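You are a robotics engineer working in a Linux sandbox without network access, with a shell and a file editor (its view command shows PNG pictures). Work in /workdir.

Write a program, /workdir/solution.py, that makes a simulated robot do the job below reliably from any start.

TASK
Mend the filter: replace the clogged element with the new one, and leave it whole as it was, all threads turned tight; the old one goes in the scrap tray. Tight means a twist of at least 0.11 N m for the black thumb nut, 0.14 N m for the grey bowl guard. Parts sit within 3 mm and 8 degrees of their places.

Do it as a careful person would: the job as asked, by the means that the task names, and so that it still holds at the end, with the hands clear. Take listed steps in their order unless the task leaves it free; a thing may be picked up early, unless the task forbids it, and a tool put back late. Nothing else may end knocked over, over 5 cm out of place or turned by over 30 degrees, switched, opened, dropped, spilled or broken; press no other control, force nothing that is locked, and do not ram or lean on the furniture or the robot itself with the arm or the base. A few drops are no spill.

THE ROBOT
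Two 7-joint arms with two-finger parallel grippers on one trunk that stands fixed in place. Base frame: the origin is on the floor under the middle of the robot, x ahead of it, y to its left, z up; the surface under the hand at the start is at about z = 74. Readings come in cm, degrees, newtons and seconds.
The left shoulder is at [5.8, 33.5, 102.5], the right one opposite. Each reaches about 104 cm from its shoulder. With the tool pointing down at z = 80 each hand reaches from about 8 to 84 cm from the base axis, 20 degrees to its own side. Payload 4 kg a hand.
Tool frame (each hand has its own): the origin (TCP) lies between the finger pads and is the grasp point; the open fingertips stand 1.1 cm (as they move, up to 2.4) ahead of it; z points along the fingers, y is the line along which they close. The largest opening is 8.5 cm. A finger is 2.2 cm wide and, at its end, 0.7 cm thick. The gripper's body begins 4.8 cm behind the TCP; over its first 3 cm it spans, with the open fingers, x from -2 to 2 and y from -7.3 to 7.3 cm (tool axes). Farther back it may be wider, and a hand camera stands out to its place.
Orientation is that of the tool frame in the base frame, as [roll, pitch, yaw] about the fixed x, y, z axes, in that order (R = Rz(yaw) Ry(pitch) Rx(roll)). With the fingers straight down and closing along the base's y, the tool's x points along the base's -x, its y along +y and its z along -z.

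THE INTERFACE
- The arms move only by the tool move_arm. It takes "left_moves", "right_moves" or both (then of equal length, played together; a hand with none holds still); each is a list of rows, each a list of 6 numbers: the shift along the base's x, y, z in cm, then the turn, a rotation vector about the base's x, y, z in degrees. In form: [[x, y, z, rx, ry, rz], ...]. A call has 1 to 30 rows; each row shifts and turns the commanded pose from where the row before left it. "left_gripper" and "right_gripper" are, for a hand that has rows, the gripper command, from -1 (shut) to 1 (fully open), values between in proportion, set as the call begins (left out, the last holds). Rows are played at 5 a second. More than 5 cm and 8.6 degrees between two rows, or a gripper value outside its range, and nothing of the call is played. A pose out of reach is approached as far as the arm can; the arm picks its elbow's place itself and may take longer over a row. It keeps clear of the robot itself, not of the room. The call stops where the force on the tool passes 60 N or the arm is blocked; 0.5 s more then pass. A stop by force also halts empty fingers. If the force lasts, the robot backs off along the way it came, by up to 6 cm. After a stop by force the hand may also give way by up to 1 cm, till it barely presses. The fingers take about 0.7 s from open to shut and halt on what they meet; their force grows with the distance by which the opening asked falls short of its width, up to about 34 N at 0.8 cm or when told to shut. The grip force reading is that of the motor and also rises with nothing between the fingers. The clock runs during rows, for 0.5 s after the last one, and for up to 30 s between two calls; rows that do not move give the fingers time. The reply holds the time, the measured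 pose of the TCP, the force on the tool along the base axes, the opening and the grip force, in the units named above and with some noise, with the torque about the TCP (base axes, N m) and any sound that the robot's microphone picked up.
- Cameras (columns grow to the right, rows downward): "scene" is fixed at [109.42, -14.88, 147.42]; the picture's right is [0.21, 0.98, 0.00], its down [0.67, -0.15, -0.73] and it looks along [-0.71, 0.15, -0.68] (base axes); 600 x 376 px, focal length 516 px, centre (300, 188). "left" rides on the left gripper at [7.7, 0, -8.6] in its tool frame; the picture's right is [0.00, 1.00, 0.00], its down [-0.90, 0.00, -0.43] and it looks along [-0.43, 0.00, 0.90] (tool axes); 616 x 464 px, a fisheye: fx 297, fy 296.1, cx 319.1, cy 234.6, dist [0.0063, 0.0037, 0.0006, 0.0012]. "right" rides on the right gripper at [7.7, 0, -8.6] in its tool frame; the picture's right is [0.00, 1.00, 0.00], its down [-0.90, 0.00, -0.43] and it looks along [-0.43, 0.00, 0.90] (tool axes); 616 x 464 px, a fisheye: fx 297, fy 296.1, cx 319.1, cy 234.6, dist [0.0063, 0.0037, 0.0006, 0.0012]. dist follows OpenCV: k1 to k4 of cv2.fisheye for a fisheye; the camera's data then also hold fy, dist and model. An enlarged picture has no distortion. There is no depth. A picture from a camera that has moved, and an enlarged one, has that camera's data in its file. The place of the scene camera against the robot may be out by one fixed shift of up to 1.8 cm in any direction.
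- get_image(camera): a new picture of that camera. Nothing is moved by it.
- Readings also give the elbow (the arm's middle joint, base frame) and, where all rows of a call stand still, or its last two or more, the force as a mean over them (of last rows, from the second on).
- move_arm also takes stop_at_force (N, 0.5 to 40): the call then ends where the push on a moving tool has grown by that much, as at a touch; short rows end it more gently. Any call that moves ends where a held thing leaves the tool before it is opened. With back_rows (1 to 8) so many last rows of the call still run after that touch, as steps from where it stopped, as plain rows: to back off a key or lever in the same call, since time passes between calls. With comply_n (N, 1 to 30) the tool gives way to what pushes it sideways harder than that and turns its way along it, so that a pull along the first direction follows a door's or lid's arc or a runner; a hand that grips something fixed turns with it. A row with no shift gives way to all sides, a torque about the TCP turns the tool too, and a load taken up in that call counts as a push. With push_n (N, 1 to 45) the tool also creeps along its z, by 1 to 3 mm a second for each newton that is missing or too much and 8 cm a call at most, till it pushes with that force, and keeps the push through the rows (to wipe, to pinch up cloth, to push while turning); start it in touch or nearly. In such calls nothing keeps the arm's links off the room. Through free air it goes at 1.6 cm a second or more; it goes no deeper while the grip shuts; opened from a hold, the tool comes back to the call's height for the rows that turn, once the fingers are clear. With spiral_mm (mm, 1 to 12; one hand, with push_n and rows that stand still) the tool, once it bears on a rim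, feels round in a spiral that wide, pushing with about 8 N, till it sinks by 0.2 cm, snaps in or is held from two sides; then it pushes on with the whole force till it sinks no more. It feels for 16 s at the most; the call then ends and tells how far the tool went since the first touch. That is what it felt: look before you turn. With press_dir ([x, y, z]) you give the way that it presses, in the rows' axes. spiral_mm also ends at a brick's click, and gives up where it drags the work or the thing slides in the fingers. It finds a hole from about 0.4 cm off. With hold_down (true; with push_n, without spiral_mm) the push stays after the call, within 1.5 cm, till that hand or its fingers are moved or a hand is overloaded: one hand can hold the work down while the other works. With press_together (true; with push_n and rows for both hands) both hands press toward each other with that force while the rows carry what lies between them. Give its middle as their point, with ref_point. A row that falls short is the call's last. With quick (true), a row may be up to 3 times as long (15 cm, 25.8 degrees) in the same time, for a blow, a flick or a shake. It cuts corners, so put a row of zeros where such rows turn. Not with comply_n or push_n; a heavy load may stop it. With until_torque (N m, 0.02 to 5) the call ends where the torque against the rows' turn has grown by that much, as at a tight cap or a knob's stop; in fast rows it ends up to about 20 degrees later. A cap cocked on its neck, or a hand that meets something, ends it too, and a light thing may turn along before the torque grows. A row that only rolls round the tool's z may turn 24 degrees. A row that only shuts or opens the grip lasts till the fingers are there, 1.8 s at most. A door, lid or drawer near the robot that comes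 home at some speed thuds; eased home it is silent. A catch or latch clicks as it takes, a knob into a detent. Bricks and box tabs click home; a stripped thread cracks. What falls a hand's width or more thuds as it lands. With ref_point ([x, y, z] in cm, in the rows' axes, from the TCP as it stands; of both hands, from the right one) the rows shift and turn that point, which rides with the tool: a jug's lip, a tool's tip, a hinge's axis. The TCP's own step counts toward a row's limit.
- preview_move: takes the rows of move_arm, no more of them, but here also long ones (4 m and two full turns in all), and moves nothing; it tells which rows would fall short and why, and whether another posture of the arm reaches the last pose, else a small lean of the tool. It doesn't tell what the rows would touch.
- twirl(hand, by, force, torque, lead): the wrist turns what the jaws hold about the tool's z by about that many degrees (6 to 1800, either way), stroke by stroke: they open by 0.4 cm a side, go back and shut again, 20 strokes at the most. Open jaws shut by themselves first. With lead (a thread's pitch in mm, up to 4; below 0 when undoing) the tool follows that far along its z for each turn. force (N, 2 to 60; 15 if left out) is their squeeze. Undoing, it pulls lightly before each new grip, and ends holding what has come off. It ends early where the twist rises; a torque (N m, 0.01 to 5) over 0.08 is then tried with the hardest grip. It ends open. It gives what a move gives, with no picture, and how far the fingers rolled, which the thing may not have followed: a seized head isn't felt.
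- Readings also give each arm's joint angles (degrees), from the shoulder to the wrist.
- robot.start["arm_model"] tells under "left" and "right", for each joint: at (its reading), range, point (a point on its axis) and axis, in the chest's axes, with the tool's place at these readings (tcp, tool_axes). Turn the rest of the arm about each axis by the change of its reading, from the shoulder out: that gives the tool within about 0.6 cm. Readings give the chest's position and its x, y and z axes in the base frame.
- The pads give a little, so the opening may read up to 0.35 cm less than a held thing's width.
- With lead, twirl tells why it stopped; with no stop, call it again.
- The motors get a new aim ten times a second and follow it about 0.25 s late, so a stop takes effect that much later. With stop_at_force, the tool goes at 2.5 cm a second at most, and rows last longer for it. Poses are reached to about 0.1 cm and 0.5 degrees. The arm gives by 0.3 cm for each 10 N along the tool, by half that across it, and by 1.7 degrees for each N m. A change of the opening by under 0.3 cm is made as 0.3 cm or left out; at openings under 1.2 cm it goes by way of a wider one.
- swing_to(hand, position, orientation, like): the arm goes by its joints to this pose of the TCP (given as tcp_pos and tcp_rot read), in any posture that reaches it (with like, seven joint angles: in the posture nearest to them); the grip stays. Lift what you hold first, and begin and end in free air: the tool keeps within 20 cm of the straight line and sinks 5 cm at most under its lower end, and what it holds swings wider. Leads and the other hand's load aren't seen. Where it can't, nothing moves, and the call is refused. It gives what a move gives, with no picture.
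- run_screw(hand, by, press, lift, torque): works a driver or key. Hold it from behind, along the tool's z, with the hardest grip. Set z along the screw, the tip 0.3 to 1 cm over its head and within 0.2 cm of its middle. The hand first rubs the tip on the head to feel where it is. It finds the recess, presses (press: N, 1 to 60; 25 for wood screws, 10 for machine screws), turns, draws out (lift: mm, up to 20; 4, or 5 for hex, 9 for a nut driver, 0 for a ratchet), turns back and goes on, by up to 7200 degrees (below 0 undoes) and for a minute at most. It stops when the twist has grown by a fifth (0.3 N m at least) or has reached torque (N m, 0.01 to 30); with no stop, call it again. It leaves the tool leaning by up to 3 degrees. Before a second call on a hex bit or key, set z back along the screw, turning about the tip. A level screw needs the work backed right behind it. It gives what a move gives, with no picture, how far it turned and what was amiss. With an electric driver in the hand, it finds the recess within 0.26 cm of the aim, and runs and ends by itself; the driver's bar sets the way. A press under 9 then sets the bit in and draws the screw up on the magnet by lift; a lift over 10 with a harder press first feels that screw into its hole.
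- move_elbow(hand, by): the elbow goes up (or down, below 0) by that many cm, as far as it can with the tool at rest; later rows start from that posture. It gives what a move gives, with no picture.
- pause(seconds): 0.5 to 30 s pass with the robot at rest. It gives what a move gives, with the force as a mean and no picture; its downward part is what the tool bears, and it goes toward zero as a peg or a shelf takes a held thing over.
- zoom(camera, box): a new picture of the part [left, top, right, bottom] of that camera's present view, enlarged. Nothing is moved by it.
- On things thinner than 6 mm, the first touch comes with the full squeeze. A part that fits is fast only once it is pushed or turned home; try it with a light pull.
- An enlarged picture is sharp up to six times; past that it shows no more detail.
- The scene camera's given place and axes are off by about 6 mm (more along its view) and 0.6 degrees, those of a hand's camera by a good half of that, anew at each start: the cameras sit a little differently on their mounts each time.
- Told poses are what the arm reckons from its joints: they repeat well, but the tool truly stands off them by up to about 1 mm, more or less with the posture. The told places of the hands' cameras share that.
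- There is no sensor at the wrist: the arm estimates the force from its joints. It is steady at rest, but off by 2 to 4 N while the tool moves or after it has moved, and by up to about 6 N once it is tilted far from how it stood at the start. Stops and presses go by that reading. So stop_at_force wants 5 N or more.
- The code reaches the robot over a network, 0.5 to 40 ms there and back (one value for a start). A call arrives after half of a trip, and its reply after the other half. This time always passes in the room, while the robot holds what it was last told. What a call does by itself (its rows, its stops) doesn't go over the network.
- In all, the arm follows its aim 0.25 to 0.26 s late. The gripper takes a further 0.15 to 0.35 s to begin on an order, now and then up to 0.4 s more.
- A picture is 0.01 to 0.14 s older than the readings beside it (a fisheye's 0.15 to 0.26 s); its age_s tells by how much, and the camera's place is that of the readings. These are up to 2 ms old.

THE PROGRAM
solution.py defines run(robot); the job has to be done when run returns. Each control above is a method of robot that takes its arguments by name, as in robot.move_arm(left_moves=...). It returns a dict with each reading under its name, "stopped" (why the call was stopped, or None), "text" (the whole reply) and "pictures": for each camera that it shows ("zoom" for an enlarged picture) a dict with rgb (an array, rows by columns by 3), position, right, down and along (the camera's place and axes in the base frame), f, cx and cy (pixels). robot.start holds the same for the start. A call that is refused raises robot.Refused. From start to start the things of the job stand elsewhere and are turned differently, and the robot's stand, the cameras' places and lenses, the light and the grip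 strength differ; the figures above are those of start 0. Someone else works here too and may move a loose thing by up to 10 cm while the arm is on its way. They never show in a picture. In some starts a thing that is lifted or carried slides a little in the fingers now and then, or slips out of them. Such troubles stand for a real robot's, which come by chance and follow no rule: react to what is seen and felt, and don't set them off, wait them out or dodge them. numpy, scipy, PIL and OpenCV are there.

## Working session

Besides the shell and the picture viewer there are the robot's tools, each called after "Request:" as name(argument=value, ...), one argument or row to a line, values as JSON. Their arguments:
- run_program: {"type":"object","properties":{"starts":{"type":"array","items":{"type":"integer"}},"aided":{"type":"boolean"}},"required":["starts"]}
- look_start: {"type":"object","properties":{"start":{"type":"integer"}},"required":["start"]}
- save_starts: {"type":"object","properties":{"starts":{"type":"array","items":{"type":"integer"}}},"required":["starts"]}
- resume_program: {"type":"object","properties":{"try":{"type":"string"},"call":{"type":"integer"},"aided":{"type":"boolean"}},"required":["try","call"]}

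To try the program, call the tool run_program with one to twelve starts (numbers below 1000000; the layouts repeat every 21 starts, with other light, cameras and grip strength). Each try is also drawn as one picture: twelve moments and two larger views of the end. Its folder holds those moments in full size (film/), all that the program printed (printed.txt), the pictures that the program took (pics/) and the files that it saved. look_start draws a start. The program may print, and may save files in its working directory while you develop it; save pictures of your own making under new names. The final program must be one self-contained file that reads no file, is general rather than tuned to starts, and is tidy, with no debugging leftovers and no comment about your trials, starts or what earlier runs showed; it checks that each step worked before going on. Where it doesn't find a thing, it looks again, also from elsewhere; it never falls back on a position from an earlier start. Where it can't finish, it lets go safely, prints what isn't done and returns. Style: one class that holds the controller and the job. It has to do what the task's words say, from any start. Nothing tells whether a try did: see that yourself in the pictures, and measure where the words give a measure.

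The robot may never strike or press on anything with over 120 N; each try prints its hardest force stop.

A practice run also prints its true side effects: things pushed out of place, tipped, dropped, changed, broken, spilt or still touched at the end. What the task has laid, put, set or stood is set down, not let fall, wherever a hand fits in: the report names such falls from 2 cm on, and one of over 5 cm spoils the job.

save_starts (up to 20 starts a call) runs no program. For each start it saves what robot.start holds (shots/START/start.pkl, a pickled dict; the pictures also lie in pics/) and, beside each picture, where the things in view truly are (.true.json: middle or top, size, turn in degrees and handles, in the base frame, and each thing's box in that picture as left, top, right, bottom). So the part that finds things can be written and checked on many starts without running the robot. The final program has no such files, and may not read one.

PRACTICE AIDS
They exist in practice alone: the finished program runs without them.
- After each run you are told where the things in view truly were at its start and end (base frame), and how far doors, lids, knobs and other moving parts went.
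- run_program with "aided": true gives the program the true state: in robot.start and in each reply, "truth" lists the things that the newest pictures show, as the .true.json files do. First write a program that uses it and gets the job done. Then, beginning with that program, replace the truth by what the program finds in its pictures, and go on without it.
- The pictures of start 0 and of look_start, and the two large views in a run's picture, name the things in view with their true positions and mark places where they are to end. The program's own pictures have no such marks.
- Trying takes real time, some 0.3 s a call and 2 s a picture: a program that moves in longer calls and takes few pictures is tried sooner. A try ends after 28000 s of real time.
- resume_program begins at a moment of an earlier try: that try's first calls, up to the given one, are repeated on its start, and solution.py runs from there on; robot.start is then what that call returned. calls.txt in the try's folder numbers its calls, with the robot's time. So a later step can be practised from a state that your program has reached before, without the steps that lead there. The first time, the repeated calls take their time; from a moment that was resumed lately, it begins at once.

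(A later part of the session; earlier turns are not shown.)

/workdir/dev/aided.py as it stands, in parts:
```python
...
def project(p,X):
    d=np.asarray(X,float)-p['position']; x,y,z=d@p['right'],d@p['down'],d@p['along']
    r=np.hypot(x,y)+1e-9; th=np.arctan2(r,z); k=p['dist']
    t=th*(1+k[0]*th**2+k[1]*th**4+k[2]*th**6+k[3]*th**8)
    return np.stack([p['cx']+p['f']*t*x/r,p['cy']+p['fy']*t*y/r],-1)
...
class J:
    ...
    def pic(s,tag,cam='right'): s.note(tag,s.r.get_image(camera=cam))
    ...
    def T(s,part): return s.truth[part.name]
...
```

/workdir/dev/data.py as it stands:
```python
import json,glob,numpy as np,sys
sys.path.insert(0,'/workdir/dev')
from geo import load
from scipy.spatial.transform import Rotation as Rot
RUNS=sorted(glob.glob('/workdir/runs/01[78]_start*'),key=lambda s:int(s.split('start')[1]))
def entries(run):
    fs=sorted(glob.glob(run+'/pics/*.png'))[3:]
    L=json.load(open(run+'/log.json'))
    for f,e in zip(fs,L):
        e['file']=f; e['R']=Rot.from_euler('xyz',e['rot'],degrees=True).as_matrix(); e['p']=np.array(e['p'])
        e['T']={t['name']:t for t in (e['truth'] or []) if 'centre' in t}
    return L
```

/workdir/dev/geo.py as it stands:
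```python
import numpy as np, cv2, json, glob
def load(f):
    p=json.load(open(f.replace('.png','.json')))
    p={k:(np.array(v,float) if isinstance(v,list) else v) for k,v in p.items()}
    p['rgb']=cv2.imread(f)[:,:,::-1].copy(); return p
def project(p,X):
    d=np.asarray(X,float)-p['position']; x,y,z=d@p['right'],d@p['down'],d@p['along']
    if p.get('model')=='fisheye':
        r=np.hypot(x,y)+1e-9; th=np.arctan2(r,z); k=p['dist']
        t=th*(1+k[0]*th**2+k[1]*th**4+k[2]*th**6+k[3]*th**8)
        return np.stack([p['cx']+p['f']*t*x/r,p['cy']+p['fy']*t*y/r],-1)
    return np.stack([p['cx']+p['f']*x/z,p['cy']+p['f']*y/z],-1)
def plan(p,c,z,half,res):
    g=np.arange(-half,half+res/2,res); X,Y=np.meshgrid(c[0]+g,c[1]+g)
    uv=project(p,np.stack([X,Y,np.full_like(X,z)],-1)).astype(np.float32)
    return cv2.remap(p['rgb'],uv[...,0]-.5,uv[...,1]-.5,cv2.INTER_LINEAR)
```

```bash
cd /workdir; python3 - <<'E'
import sys,glob,json; sys.path.insert(0,'dev')
from data import *
for s in range(21):
    T0={}
    for f in glob.glob(f'shots/{s}/pics/*.true.json'):
        j=json.load(open(f)); j=j if isinstance(j,list) else j.get('things',j)
        for t in j:
            if 'centre' in t: T0[t['name']]=t
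    g=lambda n:(T0[n]['centre'][:2],T0[n]['yaw']) if n in T0 else None
    print(s,g('grey bowl guard'),'E',g('new element'),'tray',g('scrap tray'),'leaf',g('leaflet'),[k for k in T0 if k not in('grey bowl guard','new element','scrap tray','leaflet','blue baffle','clear filter cover','clogged element','black thumb nut')])
E
cat runs/018_start13/printed.txt | grep -E "^(in|got|tight|down)" | cut -c1-200
```

```text
0 ([57.0, 6.0], 0.0) E ([56.9, -4.9], 168.0) tray ([36.0, 9.0], 0.0) leaf ([57.7, 28.1], 3.0) []
1 ([62.2, -4.3], -45.0) E ([76.7, -11.7], 25.0) tray ([49.5, 12.7], -45.0) leaf ([75.0, 14.5], -42.0) []
2 ([57.0, -4.0], 0.0) E ([56.9, 3.4], 85.0) tray ([36.0, -1.0], 0.0) leaf ([50.5, 19.6], 3.0) ['black transformer']
3 ([62.2, 2.8], -45.0) E ([57.4, -10.5], -70.0) tray ([49.5, 19.8], -45.0) leaf ([79.8, 17.6], -39.0) []
4 ([58.7, -0.7], -45.0) E ([64.2, -13.3], -10.0) tray ([46.0, 16.3], -45.0) leaf ([72.9, 16.1], -47.0) []
5 ([65.8, -7.8], -45.0) E ([65.5, -23.0], -77.0) tray ([53.0, 9.2], -45.0) leaf None []
6 ([62.2, -4.3], -45.0) E ([75.6, -6.5], 138.0) tray ([60.0, -17.3], 63.0) leaf ([79.8, 8.9], -45.0) []
7 ([65.8, -0.7], -45.0) E ([84.7, -9.5], 119.0) tray ([53.0, 16.3], -45.0) leaf ([82.2, 13.5], -46.0) []
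8 ([65.8, -7.8], -45.0) E ([76.0, -9.7], -39.0) tray ([53.0, 9.2], -45.0) leaf None []
9 ([62.0, 1.0], 0.0) E ([65.4, -7.2], -145.0) tray ([41.0, 4.0], 0.0) leaf ([59.1, 21.2], 0.0) []
10 ([57.0, -4.0], 0.0) E ([61.5, 2.4], 45.0) tray ([36.0, -1.0], 0.0) leaf ([54.4, 20.0], -2.0) ['black transformer']
11 ([62.2, -4.3], -45.0) E ([68.5, -13.3], -72.0) tray ([49.5, 12.7], -45.0) leaf ([74.3, 15.5], -49.0) []
12 ([62.2, 2.8], -45.0) E ([51.1, -3.8], -9.0) tray ([49.5, 19.8], -45.0) leaf ([73.9, 21.2], -40.0) []
13 ([65.8, -7.8], -45.0) E ([76.4, -21.2], 169.0) tray ([53.0, 9.2], -45.0) leaf None []
14 ([65.8, -0.7], -45.0) E ([78.0, -13.7], -35.0) tray ([53.0, 16.3], -45.0) leaf None []
15 ([62.2, 2.8], -45.0) E ([72.4, -5.7], -169.0) tray ([49.5, 19.8], -45.0) leaf None []
16 ([65.8, -7.8], -45.0) E ([67.6, -24.4], 178.0) tray ([53.0, 9.2], -45.0) leaf ([78.3, 12.4], -40.0) []
17 ([65.8, -14.9], -45.0) E ([68.7, -8.4], 23.0) tray None leaf None []
18 ([58.7, -0.7], -45.0) E ([69.9, -14.3], 30.0) tray ([46.0, 16.3], -45.0) leaf ([71.0, 16.7], -46.0) []
19 ([57.0, -4.0], 0.0) E ([49.0, 4.6], -49.0) tray ([36.0, -1.0], 0.0) leaf ([52.6, 20.3], 3.0) []
20 ([62.2, -4.3], -45.0) E ([70.9, -20.3], -177.0) tray ([49.5, 12.7], -45.0) leaf ([73.8, 14.9], -50.0) []
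got grey bowl guard t 85.0 [65.81, -7.83, 86.45] yaw 147 F [-0.9, -1.5, -2.7] Tz 0.04 w 4.76 35.8 j7 101.9 el [43.79, -30.1, 120.67] 
down t 93.5 [69.41, -26.86, 80.83] yaw 96 F [-0.7, 1.0, -0.9] Tz 0.01 w 4.76 35.5 j7 67.1 el [43.09, -41.6, 120.4] stopped in row 7 (right hand): the force on the tool changed by as muc
got clear filter cover t 103.4 [65.74, -7.72, 85.23] yaw 113 F [-0.3, 0.4, -2.0] Tz 0.11 w 4.0 35.9 j7 69.7 el [43.62, -29.46, 121.19] 
down t 111.4 [50.22, -3.47, 80.65] yaw 124 F [0.6, 0.0, 1.3] Tz 0.06 w 4.0 36.3 j7 55.1 el [40.7, -29.7, 126.11] stopped in row 7 (right hand): the force on the tool changed by as muc
got black thumb nut t 249.6 [65.75, -7.81, 87.45] yaw 147 F [-0.1, 0.1, -1.6] Tz 0.05 w 2.23 35.8 j7 102.5 el [43.4, -30.01, 121.51] 
down t 256.6 [63.65, -21.24, 76.47] yaw 102 F [0.6, -0.3, -1.1] Tz 0.16 w 2.23 35.8 j7 61.2 el [42.61, -39.63, 122.11] stopped in row 7 (right hand): the force on the tool changed by as muc
got blue baffle t 266.5 [65.82, -7.81, 85.45] yaw 113 F [-1.7, -0.1, -1.5] Tz 0.07 w 3.08 35.5 j7 70.0 el [43.08, -29.1, 121.9] 
down t 273.4 [53.86, -14.13, 76.44] yaw 112 F [0.0, -1.3, 0.3] Tz 0.14 w 3.08 36.1 j7 53.6 el [40.7, -36.01, 126.09] stopped in row 7 (right hand): the force on the tool changed by as muc
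got clogged element t 283.1 [65.78, -7.78, 83.24] yaw 113 F [0.0, -2.3, -1.4] Tz 0.12 w 2.48 35.7 j7 69.9 el [43.62, -29.31, 120.89] 
down t 292.4 [53.02, 9.26, 77.83] yaw 132 F [0.4, -0.8, 0.2] Tz -0.09 w 2.48 35.8 j7 65.7 el [41.49, -18.1, 119.42] stopped in row 7 (right hand): the force on the tool changed by as muc
got new element t 309.1 [76.27, -21.18, 77.33] yaw 10 F [-1.4, 0.7, -1.6] Tz 0.01 w 2.44 35.9 j7 -9.0 el [46.0, -31.62, 115.41] 
in new element err -0.02 t 318.3 [65.71, -7.83, 83.11] yaw 10 F [0.4, 0.9, -0.3] Tz 0.06 w 2.44 36.1 j7 -27.8 el [41.29, -26.51, 124.39] stopped in row 14 (right hand): the force on the tool changed b
got blue baffle t 331.8 [53.8, -14.15, 76.49] yaw 112 F [0.2, -2.4, 0.0] Tz 0.06 w 3.04 36.4 j7 52.5 el [41.2, -36.5, 125.31] 
in blue baffle err -0.01 t 339.5 [65.78, -7.85, 85.48] yaw 138 F [0.3, -0.7, 0.2] Tz 0.04 w 3.04 35.6 j7 92.6 el [43.9, -30.31, 120.49] stopped in row 7 (right hand): the force on the tool changed by 
got black thumb nut t 349.9 [63.69, -21.24, 76.53] yaw 102 F [-0.1, -0.3, -3.0] Tz 0.04 w 2.23 35.9 j7 60.2 el [42.91, -40.4, 121.31] 
in black thumb nut err -0.01 t 357.0 [65.77, -7.83, 87.02] yaw 138 F [1.6, -0.9, -0.8] Tz 0.05 w 2.23 35.8 j7 94.0 el [43.49, -30.0, 121.3] stopped in row 4 (right hand): the force on the tool changed
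tight t 473.0 [65.77, -7.83, 86.39] yaw -101 F [1.1, -1.5, 1.3] Tz 0.21 w 2.21 35.7 j7 -101.4 el [34.69, -8.5, 121.2] 
got clear filter cover t 491.5 [50.18, -3.44, 80.67] yaw 124 F [-1.5, 0.0, 1.0] Tz 0.04 w 4.0 35.3 j7 96.5 el [29.3, -14.61, 132.32] 
in clear filter cover err 0.00 t 501.7 [65.75, -7.71, 85.27] yaw 138 F [1.2, -0.5, -0.5] Tz 0.05 w 4.0 35.7 j7 117.4 el [37.8, -18.38, 125.91] stopped in row 17 (right hand): the force on the tool cha
got grey bowl guard t 514.6 [69.48, -26.83, 80.84] yaw 96 F [1.1, 0.4, -1.8] Tz 0.09 w 4.76 35.8 j7 97.0 el [40.91, -26.88, 125.09] 
in grey bowl guard err 0.01 t 525.3 [65.84, -7.89, 86.05] yaw 138 F [-0.7, -2.6, 2.0] Tz 0.12 w 4.76 35.7 j7 118.0 el [37.89, -18.61, 125.9] 
tight t 572.8 [65.8, -7.75, 85.52] yaw -101 F [2.3, 1.8, -1.3] Tz 0.25 w 4.76 34.8 j7 -99.7 el [34.6, -7.98, 120.72] 
```

```bash
cd /workdir; for s in 1 6 8 5 10; do echo == $s; grep -E "^in |over filter" runs/018_start$s/printed.txt | cut -c1-170; done; grep -n "" runs/018_start6/calls.txt | sed -n 345,362p
```

```text
== 1
  held new element over filter t 300.8 off [-0.01  0.08 -0.07] tilt 0 w 2.49
in new element err -0.02 t 305.1 [62.02, -4.33, 83.14] yaw 17 F [-0.9, -1.1, 1.7] Tz -0.2 w 2.49 23.0 j7 -32.0 el [39.18, -26.4, 127.41] stopped in row 14 (right hand): t
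  held blue baffle over filter t 322.9 off [ 0.12 -0.02  0.04] tilt 0 w 3.0
in blue baffle err 0.00 t 325.7 [62.21, -4.27, 85.51] yaw 142 F [-1.3, 0.1, 2.4] Tz -0.08 w 3.0 22.9 j7 89.5 el [43.69, -29.31, 120.81] stopped in row 7 (right hand): the
  held black thumb nut over filter t 340.3 off [-0.02 -0.01 -0.01] tilt 0 w 2.25
in black thumb nut err -0.02 t 343.9 [62.23, -4.3, 87.05] yaw 142 F [-0.2, -0.5, 2.2] Tz -0.01 w 2.25 22.7 j7 89.8 el [43.3, -29.11, 121.59] stopped in row 4 (right hand)
  held clear filter cover over filter t 479.4 off [ 0.    0.06 -0.05] tilt 0 w 3.99
in clear filter cover err -0.01 t 485.7 [62.19, -4.35, 85.14] yaw 142 F [0.4, -1.3, 2.7] Tz -0.12 w 3.99 22.9 j7 122.9 el [34.5, -14.51, 127.3] stopped in row 17 (right h
  held grey bowl guard over filter t 501.6 off [ 0.04  0.03 -0.  ] tilt 0 w 4.77
in grey bowl guard err 4.86 t 506.1 [62.31, -4.2, 90.87] yaw 142 F [-0.5, -0.9, 2.8] Tz -0.12 w 4.77 22.5 j7 122.1 el [33.7, -15.3, 128.71] stopped in row 12 (right hand)
== 6
  held new element over filter t 301.1 off [0.02 0.06 0.06] tilt 0 w 2.49
in new element err 0.01 t 305.5 [61.94, -4.25, 83.27] yaw 21 F [0.1, -0.1, 0.7] Tz 0.04 w 2.49 35.9 j7 -27.0 el [38.7, -26.31, 128.11] stopped in row 14 (right hand): the
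  held blue baffle over filter t 321.1 off [-0.04 -0.05 -0.  ] tilt 0 w 3.0
in blue baffle err 0.00 t 325.5 [62.2, -4.29, 85.48] yaw 142 F [0.6, 1.0, 0.5] Tz 0.1 w 3.0 35.8 j7 90.6 el [43.41, -28.99, 121.41] stopped in row 7 (right hand): the for
  held black thumb nut over filter t 338.4 off [-0.02 -0.07 -0.02] tilt 0 w 2.2
in black thumb nut err 0.01 t 340.1 [62.26, -4.24, 87.03] yaw 142 F [0.2, 0.9, 2.4] Tz 0.04 w 2.2 35.4 j7 91.2 el [43.0, -28.61, 122.0] stopped in row 5 (right hand): the
  held clear filter cover over filter t 473.8 off [ 0.02 -0.06  0.05] tilt 0 w 3.95
in clear filter cover err 0.00 t 480.4 [62.17, -4.3, 85.21] yaw 142 F [-0.5, -0.2, 0.3] Tz 0.12 w 3.95 34.9 j7 117.3 el [35.71, -17.2, 127.82] stopped in row 17 (right ha
  held grey bowl guard over filter t 497.7 off [-0.04 -0.07  0.13] tilt 0 w 4.77
in grey bowl guard err 4.99 t 501.3 [62.28, -4.19, 91.01] yaw 142 F [-0.3, -0.6, 0.7] Tz 0.02 w 4.77 34.9 j7 116.9 el [35.0, -17.79, 129.0] stopped in row 12 (right hand)
== 8
  held new element over filter t 302.8 off [0.08 0.09 0.03] tilt 0 w 2.48
in new element err -0.02 t 308.6 [65.54, -7.83, 83.15] yaw 18 F [0.9, 0.2, 0.2] Tz 0.14 w 2.48 26.2 j7 -23.7 el [40.43, -28.32, 126.21] stopped in row 14 (right hand): th
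  held blue baffle over filter t 325.7 off [ 0.1  -0.01  0.  ] tilt 0 w 3.04
in blue baffle err 0.00 t 328.1 [65.82, -7.87, 85.53] yaw 138 F [0.5, 0.4, 0.7] Tz 0.2 w 3.04 26.1 j7 92.7 el [44.2, -30.61, 120.02] stopped in row 8 (right hand): the fo
  held black thumb nut over filter t 342.9 off [0.05 0.02 0.05] tilt 0 w 2.2
in black thumb nut err -0.03 t 346.8 [65.9, -7.87, 87.12] yaw 138 F [0.7, 0.2, 0.3] Tz 0.16 w 2.2 26.1 j7 93.5 el [43.82, -30.32, 120.8] stopped in row 4 (right hand): th
  held clear filter cover over filter t 483.9 off [ 0.07 -0.04 -0.  ] tilt 0 w 4.0
in clear filter cover err -0.01 t 488.6 [65.88, -7.78, 85.18] yaw 138 F [-0.6, -0.4, 4.3] Tz 0.12 w 4.0 25.9 j7 116.3 el [38.18, -19.21, 125.81] 
  held grey bowl guard over filter t 505.4 off [0.13 0.01 0.06] tilt 0 w 4.76
in grey bowl guard err 4.84 t 508.4 [65.95, -7.85, 90.88] yaw 138 F [2.1, 0.6, -0.3] Tz 0.12 w 4.76 26.1 j7 116.1 el [37.32, -20.01, 127.49] stopped in row 12 (right hand
== 5
  held new element over filter t 332.2 off [0.01 0.11 0.02] tilt 0 w 2.48
in new element err -0.04 t 338.0 [65.76, -7.78, 83.19] yaw 138 F [-0.9, 0.1, 0.6] Tz 0.05 w 2.48 25.9 j7 93.7 el [43.89, -29.69, 120.41] stopped in row 14 (right hand): t
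  held blue baffle over filter t 353.1 off [ 0.01  0.06 -0.04] tilt 0 w 3.1
in blue baffle err 1.53 t 356.9 [65.82, -7.84, 87.0] yaw 138 F [-1.3, -2.0, 0.6] Tz 0.01 w 3.1 25.7 j7 96.1 el [43.08, -29.29, 122.12] stopped in row 5 (right hand): the 
  held black thumb nut over filter t 371.9 off [ 0.04  0.11 -0.01] tilt 0 w 2.23
in black thumb nut err 0.20 t 375.5 [65.9, -7.76, 87.27] yaw 138 F [-0.3, -0.2, 1.0] Tz 0.02 w 2.23 25.5 j7 96.0 el [42.9, -29.01, 122.4] stopped in row 4 (right hand): t
  held clear filter cover over filter t 518.4 off [ 0.06  0.05 -0.07] tilt 0 w 4.0
in clear filter cover err -0.01 t 524.0 [65.79, -7.9, 85.13] yaw 138 F [-0.1, -0.1, 1.5] Tz -0.06 w 4.0 25.8 j7 119.1 el [37.66, -18.2, 125.91] stopped in row 17 (right h
  held grey bowl guard over filter t 540.1 off [-0.09  0.04  0.02] tilt 0 w 4.75
in grey bowl guard err -0.01 t 547.4 [65.65, -7.81, 86.02] yaw 138 F [-1.1, -1.3, 1.7] Tz 0.05 w 4.75 26.0 j7 118.7 el [37.5, -18.39, 126.2] stopped in row 20 (right hand
== 10
  held new element over filter t 297.6 off [ 0.11  0.05 -0.01] tilt 0 w 2.44
in new element err 0.01 t 303.4 [57.01, -3.99, 83.21] yaw 145 F [-0.6, 1.2, 1.3] Tz -0.06 w 2.44 25.2 j7 82.4 el [42.81, -30.69, 122.82] stopped in row 14 (right hand): t
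  held blue baffle over filter t 319.1 off [ 0.02 -0.03  0.07] tilt 0 w 3.08
in blue baffle err 0.53 t 322.6 [57.07, -3.9, 86.12] yaw 145 F [-0.4, 1.2, -0.5] Tz 0.05 w 3.08 24.8 j7 84.8 el [42.03, -30.68, 124.11] stopped in row 7 (right hand): the
  held black thumb nut over filter t 337.9 off [ 0.    0.03 -0.  ] tilt 0 w 2.24
in black thumb nut err -0.05 t 341.7 [56.97, -3.97, 86.97] yaw 145 F [0.9, 1.0, 1.1] Tz 0.02 w 2.24 24.8 j7 84.9 el [41.8, -30.71, 124.5] stopped in row 4 (right hand): t
  held clear filter cover over filter t 473.3 off [ 0.06 -0.04  0.06] tilt 0 w 3.96
in clear filter cover err 0.02 t 478.0 [56.98, -4.03, 85.25] yaw 145 F [-1.5, -0.1, 6.4] Tz 0.04 w 3.96 24.6 j7 118.3 el [32.39, -17.01, 131.09] 
  held grey bowl guard over filter t 494.1 off [-0.01 -0.04 -0.02] tilt 0 w 4.76
in grey bowl guard err 0.00 t 501.0 [57.02, -3.99, 86.01] yaw 145 F [0.4, 3.0, -0.9] Tz 0.31 w 4.76 24.5 j7 118.0 el [32.48, -17.31, 131.11] stopped in row 20 (right hand
```

```bash
cd /workdir; ls runs/018_start1; grep -h -i -E "twirl|twist|rolled" runs/0{04,05,06,07,08,09,10,11,12,13,14,15,16}_start4/printed.txt | cut -c1-420 | sort | uniq | head -40
```

```text
calls.txt
film
film.png
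log.json
pics
printed.txt
solution.py
   t 622.7 p [58.71, -0.75, 86.52] rot [-179.8, 0.2, 103.8] F [-0.8, -0.1, 0.6] T [0.12, -0.14, 0.04] w 3.44 0.1 j [12.4, 59.8, -49.7, 59.4, 42.6, 77.3, 49.1] the twist at the wrist rose to the torque asked for
   t 635.8 p [58.71, -0.7, 86.47] rot [-179.8, -0.3, 102.3] F [-1.9, -0.8, 0.0] T [0.2, -0.29, -0.01] w 3.44 0.0 j [12.4, 59.5, -49.0, 59.5, 41.5, 76.7, 48.1] the twist at the wrist rose to the torque asked for
   t 648.9 p [58.7, -0.75, 86.51] rot [180.0, -0.3, 90.3] F [-1.6, -2.0, -0.5] T [0.39, -0.23, -0.03] w 3.44 0.1 j [13.1, 58.3, -46.0, 60.0, 39.1, 75.3, 37.2] the twist at the wrist rose to the torque asked for
TWIRL {'by': -1800, 'force': 30, 'lead': -1.5} {'stopped': None, 'clock': 223.2, 'fingers rolled': -403.0, 'strokes': 9}
TWIRL {'by': -1800, 'force': 30, 'lead': -1.5} {'stopped': None, 'clock': 295.5, 'fingers rolled': -509.0, 'strokes': 8}
TWIRL {'by': -1800, 'force': 30, 'lead': -1.5} {'stopped': None, 'clock': 357.8, 'fingers rolled': -470.0, 'strokes': 7}
TWIRL {'by': -1800, 'force': 30, 'lead': -2} {'stopped': None, 'clock': 136.6, 'fingers rolled': -608.0, 'strokes': 6}
TWIRL {'by': 360, 'force': 30, 'torque': 0.12, 'lead': 1} {'stopped': 'the twist at the wrist rose to the torque asked for', 'clock': 622.7, 'fingers rolled': 122.0, 'strokes': 3}
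TWIRL {'by': 360, 'force': 30, 'torque': 0.16, 'lead': 1} {'stopped': 'the twist at the wrist rose to the torque asked for', 'clock': 635.8, 'fingers rolled': 2.0, 'strokes': 2}
TWIRL {'by': 360, 'force': 30, 'torque': 0.25, 'lead': 1} {'stopped': 'the twist at the wrist rose to the torque asked for', 'clock': 648.9, 'fingers rolled': 1.0, 'strokes': 2}
TWIRL {'by': 360, 'force': 30, 'torque': 0.5, 'lead': 1} {'stopped': None, 'clock': 675.5, 'fingers rolled': 360.0, 'strokes': 3}
fingers rolled: -360.0
fingers rolled: -403.0
fingers rolled: -470.0
fingers rolled: -509.0
fingers rolled: -608.0
fingers rolled: 1.0
fingers rolled: 122.0
fingers rolled: 2.0
fingers rolled: 360.0
stopped: the twist at the wrist rose to the torque asked for
```

```bash
cd /workdir; grep -h "^tight" runs/01[78]*/printed.txt | cut -c1-120; grep -n twirl dev/e*.py | cut -c1-260
```

```text
tight t 457.1 [57.02, 6.03, 86.41] yaw -87 F [3.9, 1.2, 1.0] Tz 0.14 w 2.24 33.8 j7 -100.9 el [27.0, -2.42, 122.3] 
tight t 550.4 [57.03, 6.0, 85.86] yaw -87 F [-0.4, -3.2, -0.2] Tz 0.02 w 4.76 34.0 j7 -101.3 el [27.09, -2.39, 122.09] 
tight t 482.2 [65.78, -0.62, 86.35] yaw -96 F [-1.3, 0.5, -0.5] Tz 0.05 w 2.27 29.4 j7 -109.1 el [35.51, -8.81, 120.2] 
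tight t 574.8 [65.79, -0.7, 85.6] yaw -96 F [-0.9, -0.4, -0.7] Tz 0.14 w 4.76 29.7 j7 -108.7 el [35.39, -8.51, 119.91] 
tight t 458.6 [62.18, -4.35, 86.42] yaw -97 F [-1.1, -0.6, 5.0] Tz 0.23 w 2.28 22.6 j7 -97.4 el [31.02, -5.2, 121.78] 
tight t 550.0 [62.26, -4.28, 90.34] yaw -97 F [0.1, -0.8, 0.6] Tz -0.06 w 0.0 18.1 j7 -100.8 el [30.89, -7.0, 124.3] 
tight t 451.0 [56.97, -3.97, 86.38] yaw -94 F [-1.6, -0.2, 1.9] Tz 0.29 w 2.28 24.6 j7 -93.5 el [26.4, -4.1, 125.18] 
tight t 542.0 [57.0, -4.0, 85.57] yaw -94 F [0.7, -0.4, 1.4] Tz 0.34 w 4.76 24.5 j7 -93.5 el [26.91, -4.21, 125.11] 
tight t 456.2 [62.19, -4.4, 86.3] yaw -97 F [1.6, -1.4, 1.4] Tz 0.64 w 2.29 42.1 j7 -97.5 el [31.11, -5.51, 122.1] 
tight t 550.9 [62.2, -4.42, 85.61] yaw -97 F [0.4, -1.5, 2.9] Tz 0.4 w 4.76 42.0 j7 -97.6 el [31.2, -5.3, 121.79] 
tight t 473.0 [65.77, -7.83, 86.39] yaw -101 F [1.1, -1.5, 1.3] Tz 0.21 w 2.21 35.7 j7 -101.4 el [34.69, -8.5, 121.2] 
tight t 572.8 [65.8, -7.75, 85.52] yaw -101 F [2.3, 1.8, -1.3] Tz 0.25 w 4.76 34.8 j7 -99.7 el [34.6, -7.98, 120.72] 
tight t 458.3 [65.76, -14.83, 86.41] yaw -107 F [-2.7, -1.3, 1.1] Tz 0.23 w 2.28 24.4 j7 -96.6 el [35.2, -9.61, 121.78] 
tight t 552.4 [65.78, -14.78, 85.53] yaw -107 F [-2.8, 0.8, 0.1] Tz 0.44 w 4.77 24.9 j7 -97.4 el [35.29, -10.29, 122.48]
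tight t 442.2 [56.99, -4.06, 86.47] yaw -94 F [2.0, -1.4, 2.1] Tz 0.1 w 2.26 40.4 j7 -92.0 el [26.19, -3.19, 124.19] 
tight t 534.6 [56.98, -3.98, 85.57] yaw -94 F [1.7, 0.4, 1.6] Tz 0.37 w 4.77 40.4 j7 -91.7 el [26.61, -3.7, 124.6] 
tight t 453.2 [62.21, 2.75, 86.43] yaw -92 F [-1.2, -2.5, 2.6] Tz 0.17 w 2.28 33.9 j7 -104.9 el [31.8, -4.89, 120.32] 
tight t 552.5 [62.22, 3.01, 85.56] yaw -92 F [2.5, 1.5, 0.9] Tz 0.69 w 4.76 33.7 j7 -104.1 el [31.89, -4.6, 119.71] 
tight t 496.0 [65.8, -7.63, 86.56] yaw -101 F [1.9, 0.5, -0.3] Tz 0.15 w 2.23 25.8 j7 -100.4 el [34.39, -8.1, 121.09] 
tight t 591.9 [65.81, -7.67, 85.55] yaw -101 F [-1.6, 1.2, -1.6] Tz 0.25 w 4.75 26.3 j7 -101.2 el [34.63, -8.11, 120.8] 
tight t 451.2 [62.2, -4.43, 86.4] yaw -97 F [-1.5, -2.3, 2.6] Tz -0.07 w 2.24 35.6 j7 -99.2 el [31.2, -6.1, 122.8] 
tight t 546.9 [62.15, -4.38, 90.46] yaw -97 F [1.0, -0.8, -0.2] Tz -0.1 w 0.0 26.5 j7 -101.4 el [31.01, -7.1, 124.31] 
tight t 462.8 [65.78, -7.71, 86.49] yaw -101 F [-1.7, -1.7, -0.3] Tz 0.14 w 2.28 26.1 j7 -102.6 el [34.78, -9.11, 121.71
tight t 554.2 [65.78, -7.78, 90.31] yaw -101 F [-0.5, -0.7, -1.5] Tz 0.18 w 0.0 20.8 j7 -102.8 el [34.2, -8.99, 122.41] 
dev/e1.py:21:    r=b.note(robot.twirl(hand='right',by=-360,force=30,lead=-2)); print(r['text'])
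```

```bash
cd /workdir; cat > dev/col.py <<'E'
import sys; sys.path.insert(0,'dev')
from data import *; from geo import *
M={'new element':(3.2,1.06),'blue baffle':(.9,1.0),'black thumb nut':(1.2,.8),'grey bowl guard':(7.8,1.8),'clear filter cover':(8.8,.2),'clogged element':(3.2,1.06)}
th=np.linspace(0,6.28,40)
def samp(p,c,z,r):
    uv=project(p,np.stack([c[0]+r*np.cos(th),c[1]+r*np.sin(th),z+0*th],-1)).astype(int)
    uv=np.clip(uv,0,[p['rgb'].shape[1]-1,p['rgb'].shape[0]-1])
    return np.median(p['rgb'][uv[:,1],uv[:,0]],0).astype(int)
for name,(h,r) in M.items():
    print(name)
    for run in RUNS:
        o=[]
        for e in entries(run):
            if e['tag'] in('far '+name,'near '+name,'on '+name) or (e['tag']=='survey' and name in('new element','grey bowl guard')):
                t=e['T'].get(name)
                if not t: continue
                p=load(e['file']); z=t['foot_top_z'][0]
                o.append('%s %s/%s'%(e['tag'][:4],samp(p,t['centre'],z+h,r),samp(p,t['centre'],74,4.5 if z<75 else 11) if e['tag'][:3] in('far','sur') else ''))
        print('  ',run.split('start')[1],' '.join(o))
E
python3 dev/col.py
```

```text
new element
   0 surv [147 103  66]/[238 133  50] far  [150 104  76]/[200 108  42] near [136 100  76]/
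   1 surv [235 211 188]/[246 209 144] far  [219 187 163]/[246 160  81] near [174 147 130]/
   2 surv [255 228 170]/[254 160  74] far  [180 133 103]/[198  97  35] near [191 146 112]/
   3 surv [250 197 149]/[255 214 138] far  [235 194 155]/[254 179  92] near [145  97  72]/
   5 surv [252 209 136]/[255 208 134] far  [216 129  55]/[253 152  64] near [196 117  52]/
   6 surv [218 167 133]/[201 129  79] far  [158 104  75]/[203 115  48] near [152  83  33]/
   7 surv [251 196 120]/[255 171  92] far  [155  97  54]/[217 140  65] near [166  98  33]/
   8 surv [183 161 143]/[181 161 138] far  [205 171 138]/[228 147  68] near [167 100  45]/
   9 surv [247 187 143]/[253 159  74] far  [203 173 154]/[195 111  52] near [208 172 155]/ far  [175 142 118]/[199 115  50] near [197 161 145]/ far  [187 152 130]/[185 105  47] near [189 166 146]/ far  [190 158 132]/[210 119  52] near [190 167 149]/
   10 surv [245 161  92]/[252 151  71] far  [90 65 48]/[242 136  56] near [72 58 47]/
   11 surv [246 222 184]/[251 215 149] far  [197 134  84]/[237 153  75] near [167 105  74]/
   13 surv [222 192 163]/[225 177 112] far  [216 127  78]/[246 152  67] near [144  82  31]/
   17 surv [212 175 144]/[222 151  76] far  [184 152 121]/[178  95  38] near [142 114  87]/
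   19 surv [235 185 128]/[244 194 127]
blue baffle
   0 on b [ 56  81 106]/ far  [ 55  80 108]/[219 118  44] near [ 50  77 108]/
   1 on b [ 48  72 111]/ far  [ 91 116 165]/[254 173  92] near [ 56  78 116]/
   2 on b [ 54  82 121]/ far  [ 67  92 130]/[254 135  52] near [ 50  75 111]/
   3 on b [ 49  71 103]/ far  [ 97 126 166]/[254 168  83] near [ 57  86 123]/
   5 on b [ 53  75 108]/ far  [104 116 153]/[255 184  89] near [50 71 97]/
   6 on b [44 62 88]/ far  [ 68  88 119]/[226 137  60] near [43 61 86]/
   7 on b [41 65 97]/ far  [ 53  77 112]/[191 117  50] near [41 63 94]/
   8 on b [ 52  81 122]/ far  [ 87 114 159]/[252 170  86] near [ 59  87 128]/
   9 on b [ 49  82 126]/
   10 on b [ 54  87 126]/ far  [ 63  88 122]/[220 125  51] near [ 55  89 133]/
   11 on b [ 48  72 108]/ far  [ 98 116 157]/[253 175  96] near [ 57  84 124]/
   13 on b [37 56 85]/ far  [ 77  99 137]/[233 147  71] near [40 60 90]/
   17 on b [46 68 99]/ far  [ 85 102 133]/[254 162  78] near [44 60 81]/
   19 
black thumb nut
   0 on b [23 17 13]/ far  [32 21 13]/[202 105  39] near [23 16  8]/
   1 on b [24 19 19]/ far  [53 33 30]/[254 178  93] near [25 20 19]/
   2 on b [29 21 18]/ far  [40 24 17]/[250 127  47] near [28 20 17]/
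   3 on b [26 20 16]/ far  [58 34 25]/[253 172  90] near [23 18 15]/
   5 on b [26 19 17]/ far  [56 28 22]/[240 137  53] near [18 15 13]/
   6 on b [24 18 16]/ far  [41 24 18]/[240 142  61] near [19 15 13]/
   7 on b [21 17 17]/ far  [34 25 18]/[201 123  53] near [20 16 14]/
   8 on b [27 20 19]/ far  [53 33 27]/[252 161  71] near [31 27 25]/
   9 on b [23 18 18]/
   10 on b [31 26 22]/ far  [105  59  30]/[253 145  59] near [33 22 20]/
   11 on b [25 21 19]/ far  [83 43 28]/[251 161  74] near [26 21 20]/
   13 on b [17 12 10]/ far  [43 26 22]/[233 142  61] near [21 16 15]/
   17 on b [22 17 15]/ far  [41 28 24]/[235 138  58] near [21 17 14]/
   19 
grey bowl guard
   0 surv [125 101  84]/[240 137  55] on g [61 53 48]/ far  [72 60 49]/[153  77  34] near [69 58 50]/
   1 surv [174 151 145]/[247 201 138] on g [78 70 70]/ far  [116 102 100]/[238 136  81] near [88 80 80]/
   2 surv [169 129 109]/[255 170  87] on g [93 79 75]/ far  [98 84 80]/[252 137  57] near [97 85 81]/
   3 surv [190 163 144]/[255 212 139] on g [77 68 64]/ far  [146 119 106]/[252 168  91] near [85 75 72]/
   5 surv [184 152 132]/[255 198 124] on g [78 68 63]/ far  [124 105  98]/[234 132  72] near [89 81 76]/
   6 surv [138 116 102]/[223 141  74] on g [74 63 58]/ far  [115  93  84]/[210 124  77] near [92 78 72]/
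   7 surv [142 131 122]/[253 166  80] on g [68 63 61]/ far  [89 83 81]/[189 113  60] near [71 68 68]/
   8 surv [177 158 145]/[254 203 124] on g [81 74 71]/ far  [114 104 101]/[241 156  81] near [82 78 79]/
   9 surv [146 121 105]/[250 152  71] on g [87 78 77]/
   10 surv [152 127 113]/[254 164  86] on g [91 81 77]/ far  [87 77 74]/[205 118  58] near [101  93  89]/
   11 surv [182 155 138]/[252 206 139] on g [82 75 73]/ far  [127 110 106]/[250 156  91] near [78 74 74]/
   13 surv [148 127 114]/[225 170 109] on g [63 55 53]/ far  [99 87 85]/[215 127  66] near [63 58 57]/
   17 surv [144 122 110]/[222 153  85] on g [74 67 62]/ far  [102  91  86]/[209 119  60] near [80 74 71]/
   19 surv [167 140 125]/[241 194 128] on g [77 67 67]/
clear filter cover
   0 on c [166  84  23]/ far  [124  50  10]/[181  94  38] near [141  51  10]/
   1 on c [136  86  34]/ far  [181 102  42]/[246 159  85] near [151  84  28]/
   2 on c [138  82  29]/ far  [144  82  29]/[233 119  59] near [140  81  28]/
   3 on c [148  89  28]/ far  [170 106  41]/[253 174  93] near [143  87  31]/
   5 on c [176 123  72]/ far  [217 147  87]/[254 180  96] near [184 108  40]/
   6 on c [158 109  64]/ far  [138  89  45]/[228 129  67] near [143  88  34]/
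   7 on c [157 121  84]/ far  [141  95  49]/[217 133  60] near [122  78  31]/
   8 on c [153 106  53]/ far  [157 104  43]/[249 156  86] near [138  92  38]/
   9 on c [159 123  85]/
   10 on c [189 139  86]/ far  [176 125  80]/[230 128  69] near [191 138  87]/
   11 on c [128  84  33]/ far  [175 121  74]/[245 152  85] near [153  99  38]/
   13 on c [107  70  27]/ far  [122  76  30]/[225 133  74] near [100  65  24]/
   17 on c [125  79  30]/ far  [136  84  33]/[236 142  73] near [119  75  28]/
   19 
clogged element
   0 on c [74 44 21]/
   1 on c [77 54 40]/
   2 on c [112  71  42]/
   3 on c [74 49 30]/
   5 on c [77 53 35]/
   6 on c [75 53 32]/
   7 on c [67 48 34]/
   8 on c [85 59 40]/
   9 on c [92 61 39]/
   10 on c [98 68 42]/
   11 on c [76 52 36]/
   13 on c [68 45 28]/
   17 on c [80 54 35]/
   19 
```

```bash
cd /workdir; cat > dev/vis.py <<'E'
import numpy as np, cv2
from types import SimpleNamespace as NS
from scipy.spatial.transform import Rotation as Rot
from geo import project
UP=np.array([0,0,1.])
PARTS={'grey bowl guard':NS(rings=[(2.4,7.8),(1.15,7.8)],top=7.8),
'clear filter cover':NS(rings=[(2.0,7.6),(.44,8.8)],top=8.8),
'black thumb nut':NS(rings=[(1.12,1.2)],top=1.2),
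'blue baffle':NS(rings=[(1.52,.82),(.45,.9)],top=.9),
'new element':NS(rings=[(1.25,3.2),(.87,3.2)],top=3.2),
'clogged element':NS(rings=[(1.25,3.2),(.87,3.2)],top=3.2)}
def plan(pic,centre,cells,res):
    g=np.arange(-cells,cells+1)*res
    x,y=np.meshgrid(centre[0]+g,centre[1]+g,indexing='ij')
    uv=project(pic,np.stack([x,y,np.full_like(x,centre[2])],-1)).astype(np.float32)-.5
    return cv2.remap(pic['rgb'],uv[...,0],uv[...,1],cv2.INTER_LINEAR).astype(np.float32)
def ring_match(pic,radius,centre,cells,res,eps=.02,blur=1.):
    n=int(radius/res)+3
    im=cv2.GaussianBlur(np.log(plan(pic,centre,cells+n,res)+20),(0,0),blur)
    gx,gy=np.gradient(im,axis=(0,1))
    energy=(gx*gx+gy*gy).sum(-1)+eps**2
    x,y=np.mgrid[-n:n+1,-n:n+1]
    band=np.exp(-.5*((np.hypot(x,y)-radius/res)/.7)**2); band/=band.sum()
    a=2*np.arctan2(y,x)
    return sum(cv2.matchTemplate((f.sum(-1)/energy).astype(np.float32),(band*t).astype(np.float32),cv2.TM_CCORR) for f,t in((gx*gx-gy*gy,np.cos(a)),(2*gx*gy,np.sin(a))))
def match(pic,part,foot,reach,res,**k):
    cells=int(reach/res)
    return np.mean([ring_match(pic,r,foot+h*UP,cells,res,**k) for r,h in part.rings],0),cells
def peak(pic,part,foot,reach,res=.03,**k):
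    s,cells=match(pic,part,foot,reach,res,**k)
    i=np.array(np.unravel_index(s.argmax(),s.shape))
    lo=np.maximum(i-3,0); w=np.maximum(s[lo[0]:i[0]+4,lo[1]:i[1]+4]-.85*s.max(),0)
    c=lo+(np.indices(w.shape)*w).sum((1,2))/w.sum()
    return foot+[*((c-cells)*res),0],s.max()
def corrected(pic,R,shift,turn):
    q=dict(pic); T=Rot.from_rotvec(R@turn)
    q['position']=pic['position']+R@shift
    for k in('right','down','along'): q[k]=T.apply(pic[k])
    return q
def calibrate(views,z):
    from scipy.optimize import least_squares
    # views: (camera position, R tool, point seen)
    def res(v):
        out=[v[2:5]/.35*.03,v[5:8]/.006*.03]
        for c,R,P in views:
            o=c+R@v[2:5]; d=Rot.from_rotvec(R@v[5:8]).apply(P-c)
            out.append((o+d*(z-o[2])/d[2])[:2]-v[:2])
        return np.concatenate(out)
    r=least_squares(res,np.r_[np.mean([P[:2] for _,_,P in views],0),np.zeros(6)])
    return r.x[:2],r.x[2:5],r.x[5:8],r.fun[6:]
E
cat > dev/t1.py <<'E'
import sys,pickle,time; sys.path.insert(0,'dev')
from data import *; from vis import *
np.set_printoptions(precision=2,suppress=True,linewidth=200)
CAL={}
G=PARTS['grey bowl guard']
for run in RUNS:
    L=entries(run); views=[]; sc=[]
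    F=np.array(L[0]['T']['grey bowl guard']['centre'][:2])
    for e in L:
        if e['tag']=='calib':
            p=load(e['file']); t0=time.time(); f,s=peak(p,G,np.array([*F,78.8]),1.2); views.append((p['position'],e['R'],f+7.8*UP)); sc.append(s)
    xy,sh,tu,r=calibrate(views,86.6); CAL[run]=(xy,sh,tu)
    print(run[-7:],xy-F,sh,np.degrees(tu),r,np.array(sc),round(time.time()-t0,2))
pickle.dump(CAL,open('dev/cal.pkl','wb'))
E
python3 dev/t1.py
```

```text
_start0 [ 0.03 -0.08] [0.23 0.05 0.26] [ 0.22  0.04 -0.  ] [-0.01  0.01 -0.01 -0.   -0.   -0.01  0.02  0.  ] [0.93 0.91 0.94 0.9 ] 0.16
_start1 [-0.15 -0.03] [-0.08  0.11  0.49] [ 0.02 -0.15 -0.01] [-0.01  0.04 -0.01 -0.04  0.01  0.03  0.   -0.02] [0.92 0.85 0.91 0.89] 0.03
_start2 [-0.05  0.14] [-0.07  0.05  0.03] [-0.18 -0.04 -0.01] [ 0.01 -0.01 -0.   -0.    0.02  0.01 -0.02  0.  ] [0.93 0.92 0.93 0.91] 0.03
_start3 [-0.07 -0.  ] [ 0.22 -0.35 -0.16] [0.02 0.16 0.05] [ 0.   -0.    0.01  0.   -0.01  0.01 -0.   -0.01] [0.87 0.78 0.87 0.81] 0.03
_start5 [ 0.08 -0.1 ] [-0.44 -0.17  0.04] [ 0.04 -0.22  0.03] [-0.01 -0.01  0.    0.01  0.   -0.01  0.    0.02] [0.86 0.81 0.87 0.88] 0.03
_start6 [0.02 0.18] [-0.03  0.16 -0.48] [ 0.05  0.2  -0.02] [-0.04  0.    0.05  0.01 -0.07  0.    0.05 -0.02] [0.63 0.48 0.63 0.55] 0.03
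_start7 [0.   0.17] [-0.08 -0.08 -0.81] [-0.32  0.47  0.01] [ 0.11 -0.08 -0.06  0.08  0.06 -0.03 -0.11  0.03] [0.45 0.37 0.46 0.42] 0.03
_start8 [0.07 0.15] [-0.04 -0.03 -0.32] [0.06 0.09 0.01] [ 0.01 -0.01 -0.    0.02 -0.01 -0.01 -0.   -0.  ] [0.73 0.65 0.8  0.74] 0.03
_start9 [-0.22  0.19] [-0.09 -0.21 -0.7 ] [-0.33  0.3   0.03] [-0.03 -0.05  0.07  0.04 -0.06 -0.    0.02  0.01] [0.43 0.4  0.43 0.41] 0.03
start10 [-0.08  0.09] [-0.35  0.21  0.  ] [-0.09 -0.17 -0.03] [-0.    0.   -0.   -0.01  0.01  0.   -0.    0.  ] [0.95 0.94 0.94 0.94] 0.03
start11 [0.12 0.07] [-0.29 -0.03 -0.06] [ 0.02 -0.12  0.01] [-0.01  0.01  0.   -0.01 -0.    0.    0.01 -0.  ] [0.93 0.93 0.95 0.91] 0.03
start13 [ 0.12 -0.13] [-0.18 -0.09 -0.  ] [-0.11 -0.08  0.01] [-0.01  0.    0.01 -0.01  0.    0.01 -0.   -0.  ] [0.88 0.89 0.91 0.83] 0.03
start17 [ 0.1  -0.01] [-0.22  0.01  0.31] [ 0.01 -0.2  -0.  ] [ 0.   -0.   -0.01 -0.    0.02 -0.01 -0.    0.02] [0.93 0.9  0.94 0.91] 0.03
start19 [-0.09  0.02] [-0.29 -0.27  0.02] [-0.08 -0.12  0.04] [-0.04  0.03  0.04 -0.04 -0.02  0.04  0.02 -0.03] [0.95 0.94 0.93 0.93] 0.02
```

```bash
cd /workdir; cat >> dev/vis.py <<'E'
def sample(pic,points):
    uv=project(pic,points).astype(np.float32)-.5
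    return cv2.remap(pic['rgb'].astype(np.float32),uv[...,0],uv[...,1],cv2.INTER_LINEAR,borderMode=cv2.BORDER_REPLICATE)
ANG=np.linspace(0,2*np.pi,90,endpoint=False); OUT=np.stack([np.cos(ANG),np.sin(ANG),0*ANG],-1)
def fit(pic,part,foot,free=True,windows=(.22,.1,.05),dbg=None):
    v=np.zeros(3)
    for win in windows:
        A,b,w=[],[],[]
        s=np.arange(-.3,.301,.01)
        for r,h in part.rings:
            D=np.c_[OUT[:,:2],np.full(len(OUT),r if free else 0)]
            mid=D@v
            prof=np.log(sample(pic,foot+h*UP+OUT[:,None]*(r+mid[:,None]+s)[...,None])+20)
            g=np.linalg.norm(np.gradient(cv2.GaussianBlur(prof,(9,1),1.5),axis=1),axis=-1)
            i=(g*np.exp(-.5*(s/win)**2)).argmax(1)
            A.append(D); b.append(mid+s[i]); e=g[np.arange(len(i)),i]; w.append(e/(e+.01))
        A,b,w=map(np.concatenate,(A,b,w))
        for tol in(win,win/2,win/3,win/3):
            k=w/(1+((b-A@v)/tol)**2)**2
            v=np.linalg.solve((A.T*k)@A+1e-3*np.eye(3),(A.T*k)@b)
    if dbg is not None: dbg.append((b-A@v,w))
    return foot+[v[0],v[1],0],1+v[2],np.mean(w*(abs(b-A@v)<.03))
def calibrate(views,z):
    from scipy.optimize import least_squares
    def res(v):
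        out=[v[2:5]/.35*.02,v[5:8]/.006*.02]
        for c,R,P,k in views:
            o=c+R@v[2:5]; d=Rot.from_rotvec(R@v[5:8]).apply(P-c)
            t=(z-o[2])/d[2]
            out+=[(o+d*t)[:2]-v[:2],[(t*k-1)*5]]
        return np.concatenate(out)
    r=least_squares(res,np.r_[np.mean([x[2][:2] for x in views],0),np.zeros(6)])
    return r.x[:2],r.x[2:5],r.x[5:8],r.fun[6:]
E
cat > dev/t1.py <<'E'
import sys,pickle,time; sys.path.insert(0,'dev')
from data import *; from vis import *
np.set_printoptions(precision=2,suppress=True,linewidth=220)
CAL={}
G=PARTS['grey bowl guard']
for run in RUNS:
    L=entries(run); views=[]; sc=[]
    F=np.array(L[0]['T']['grey bowl guard']['centre'][:2])
    for e in L:
        if e['tag']=='calib':
            p=load(e['file']); t0=time.time(); f,s=peak(p,G,np.array([*F,78.8]),1.2,.08); f,k,q=fit(p,G,f); views.append((p['position'],e['R'],f+7.8*UP,k)); sc+=[s,q]
    xy,sh,tu,r=calibrate(views,86.6); CAL[run]=(xy,sh,tu)
    print(run[-7:],xy-F,sh,np.degrees(tu),r,np.array(sc),round(time.time()-t0,2))
pickle.dump(CAL,open('dev/cal.pkl','wb'))
E
python3 dev/t1.py
```

```text
_start0 [ 0.03 -0.09] [0.43 0.06 0.15] [ 0.28 -0.35 -0.01] [-0.02  0.02 -0.01 -0.   -0.02 -0.02  0.   -0.    0.    0.02  0.    0.02] [0.83 0.71 0.77 0.74 0.83 0.76 0.76 0.7 ] 0.08
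_start1 [-0.16 -0.03] [0.1  0.1  0.34] [-0.02 -0.43 -0.01] [-0.01  0.04 -0.02 -0.   -0.05  0.03  0.01  0.03 -0.01  0.01 -0.02 -0.02] [0.82 0.91 0.81 0.66 0.87 0.74 0.82 0.71] 0.01
_start2 [-0.05  0.15] [ 0.09  0.03 -0.12] [-0.24 -0.29 -0.01] [ 0.   -0.01 -0.01 -0.01 -0.01 -0.    0.02  0.   -0.   -0.01  0.01  0.  ] [0.85 0.73 0.82 0.69 0.86 0.77 0.8  0.78] 0.02
_start3 [-0.07 -0.01] [ 0.37 -0.37 -0.31] [-0.05 -0.03  0.05] [-0.   -0.   -0.    0.   -0.   -0.01  0.    0.   -0.   -0.    0.    0.  ] [0.84 0.91 0.81 0.67 0.86 0.73 0.83 0.68] 0.02
_start5 [ 0.08 -0.1 ] [-0.19 -0.18 -0.22] [ 0.04 -0.6   0.03] [-0.01 -0.01 -0.01 -0.   -0.   -0.01  0.01 -0.02 -0.01  0.01  0.02  0.02] [0.83 0.84 0.85 0.65 0.87 0.75 0.83 0.73] 0.02
_start6 [-0.02  0.18] [ 0.2   0.18 -0.58] [ 0.14 -0.19 -0.02] [-0.02  0.01 -0.    0.01 -0.01 -0.01 -0.01 -0.   -0.01  0.02 -0.    0.01] [0.78 0.81 0.71 0.66 0.82 0.71 0.74 0.68] 0.02
_start7 [0.05 0.13] [ 0.38 -0.01 -0.98] [ 0.09 -0.18  0.  ] [-0.   -0.01  0.02 -0.    0.01 -0.07  0.   -0.01  0.02  0.    0.01  0.03] [0.67 0.78 0.54 0.6  0.75 0.7  0.66 0.64] 0.01
_start8 [0.06 0.13] [ 0.1  -0.01 -0.39] [ 0.14 -0.14 -0.  ] [ 0.01  0.01  0.   -0.02 -0.01 -0.04  0.01  0.    0.   -0.01 -0.    0.03] [0.73 0.73 0.79 0.69 0.81 0.71 0.82 0.67] 0.01
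_start9 [-0.18  0.22] [ 0.56 -0.02 -1.08] [-0.03 -0.41  0.01] [-0.01 -0.   -0.03 -0.   -0.01  0.    0.01 -0.01 -0.01  0.    0.01  0.01] [0.64 0.82 0.57 0.75 0.68 0.78 0.58 0.84] 0.02
start10 [-0.08  0.09] [-0.4   0.21  0.06] [-0.1  -0.1  -0.03] [ 0.   -0.    0.   -0.   -0.    0.01  0.    0.   -0.01 -0.   -0.    0.  ] [0.85 0.8  0.79 0.73 0.86 0.84 0.8  0.77] 0.01
start11 [0.12 0.07] [-0.29 -0.04 -0.08] [-0.02 -0.12  0.01] [-0.01  0.    0.01  0.   -0.   -0.01 -0.    0.   -0.    0.   -0.    0.  ] [0.86 0.91 0.85 0.69 0.9  0.76 0.86 0.67] 0.02
start13 [ 0.12 -0.13] [-0.02 -0.1  -0.17] [-0.15 -0.34  0.02] [-0.01  0.   -0.02  0.   -0.01  0.01  0.01  0.   -0.01  0.    0.01  0.01] [0.83 0.79 0.84 0.61 0.86 0.75 0.76 0.73] 0.02
start17 [ 0.09 -0.01] [-0.07 -0.    0.18] [-0.03 -0.45  0.  ] [-0.   -0.    0.   -0.01 -0.    0.    0.02 -0.01 -0.02 -0.    0.02  0.  ] [0.8  0.9  0.82 0.62 0.85 0.75 0.81 0.66] 0.02
start19 [-0.09  0.02] [-0.2  -0.29 -0.03] [-0.16 -0.31  0.05] [-0.04  0.03 -0.    0.03 -0.05  0.01 -0.02  0.04 -0.01  0.02 -0.03 -0.01] [0.85 0.78 0.88 0.77 0.84 0.78 0.87 0.7 ] 0.02
```

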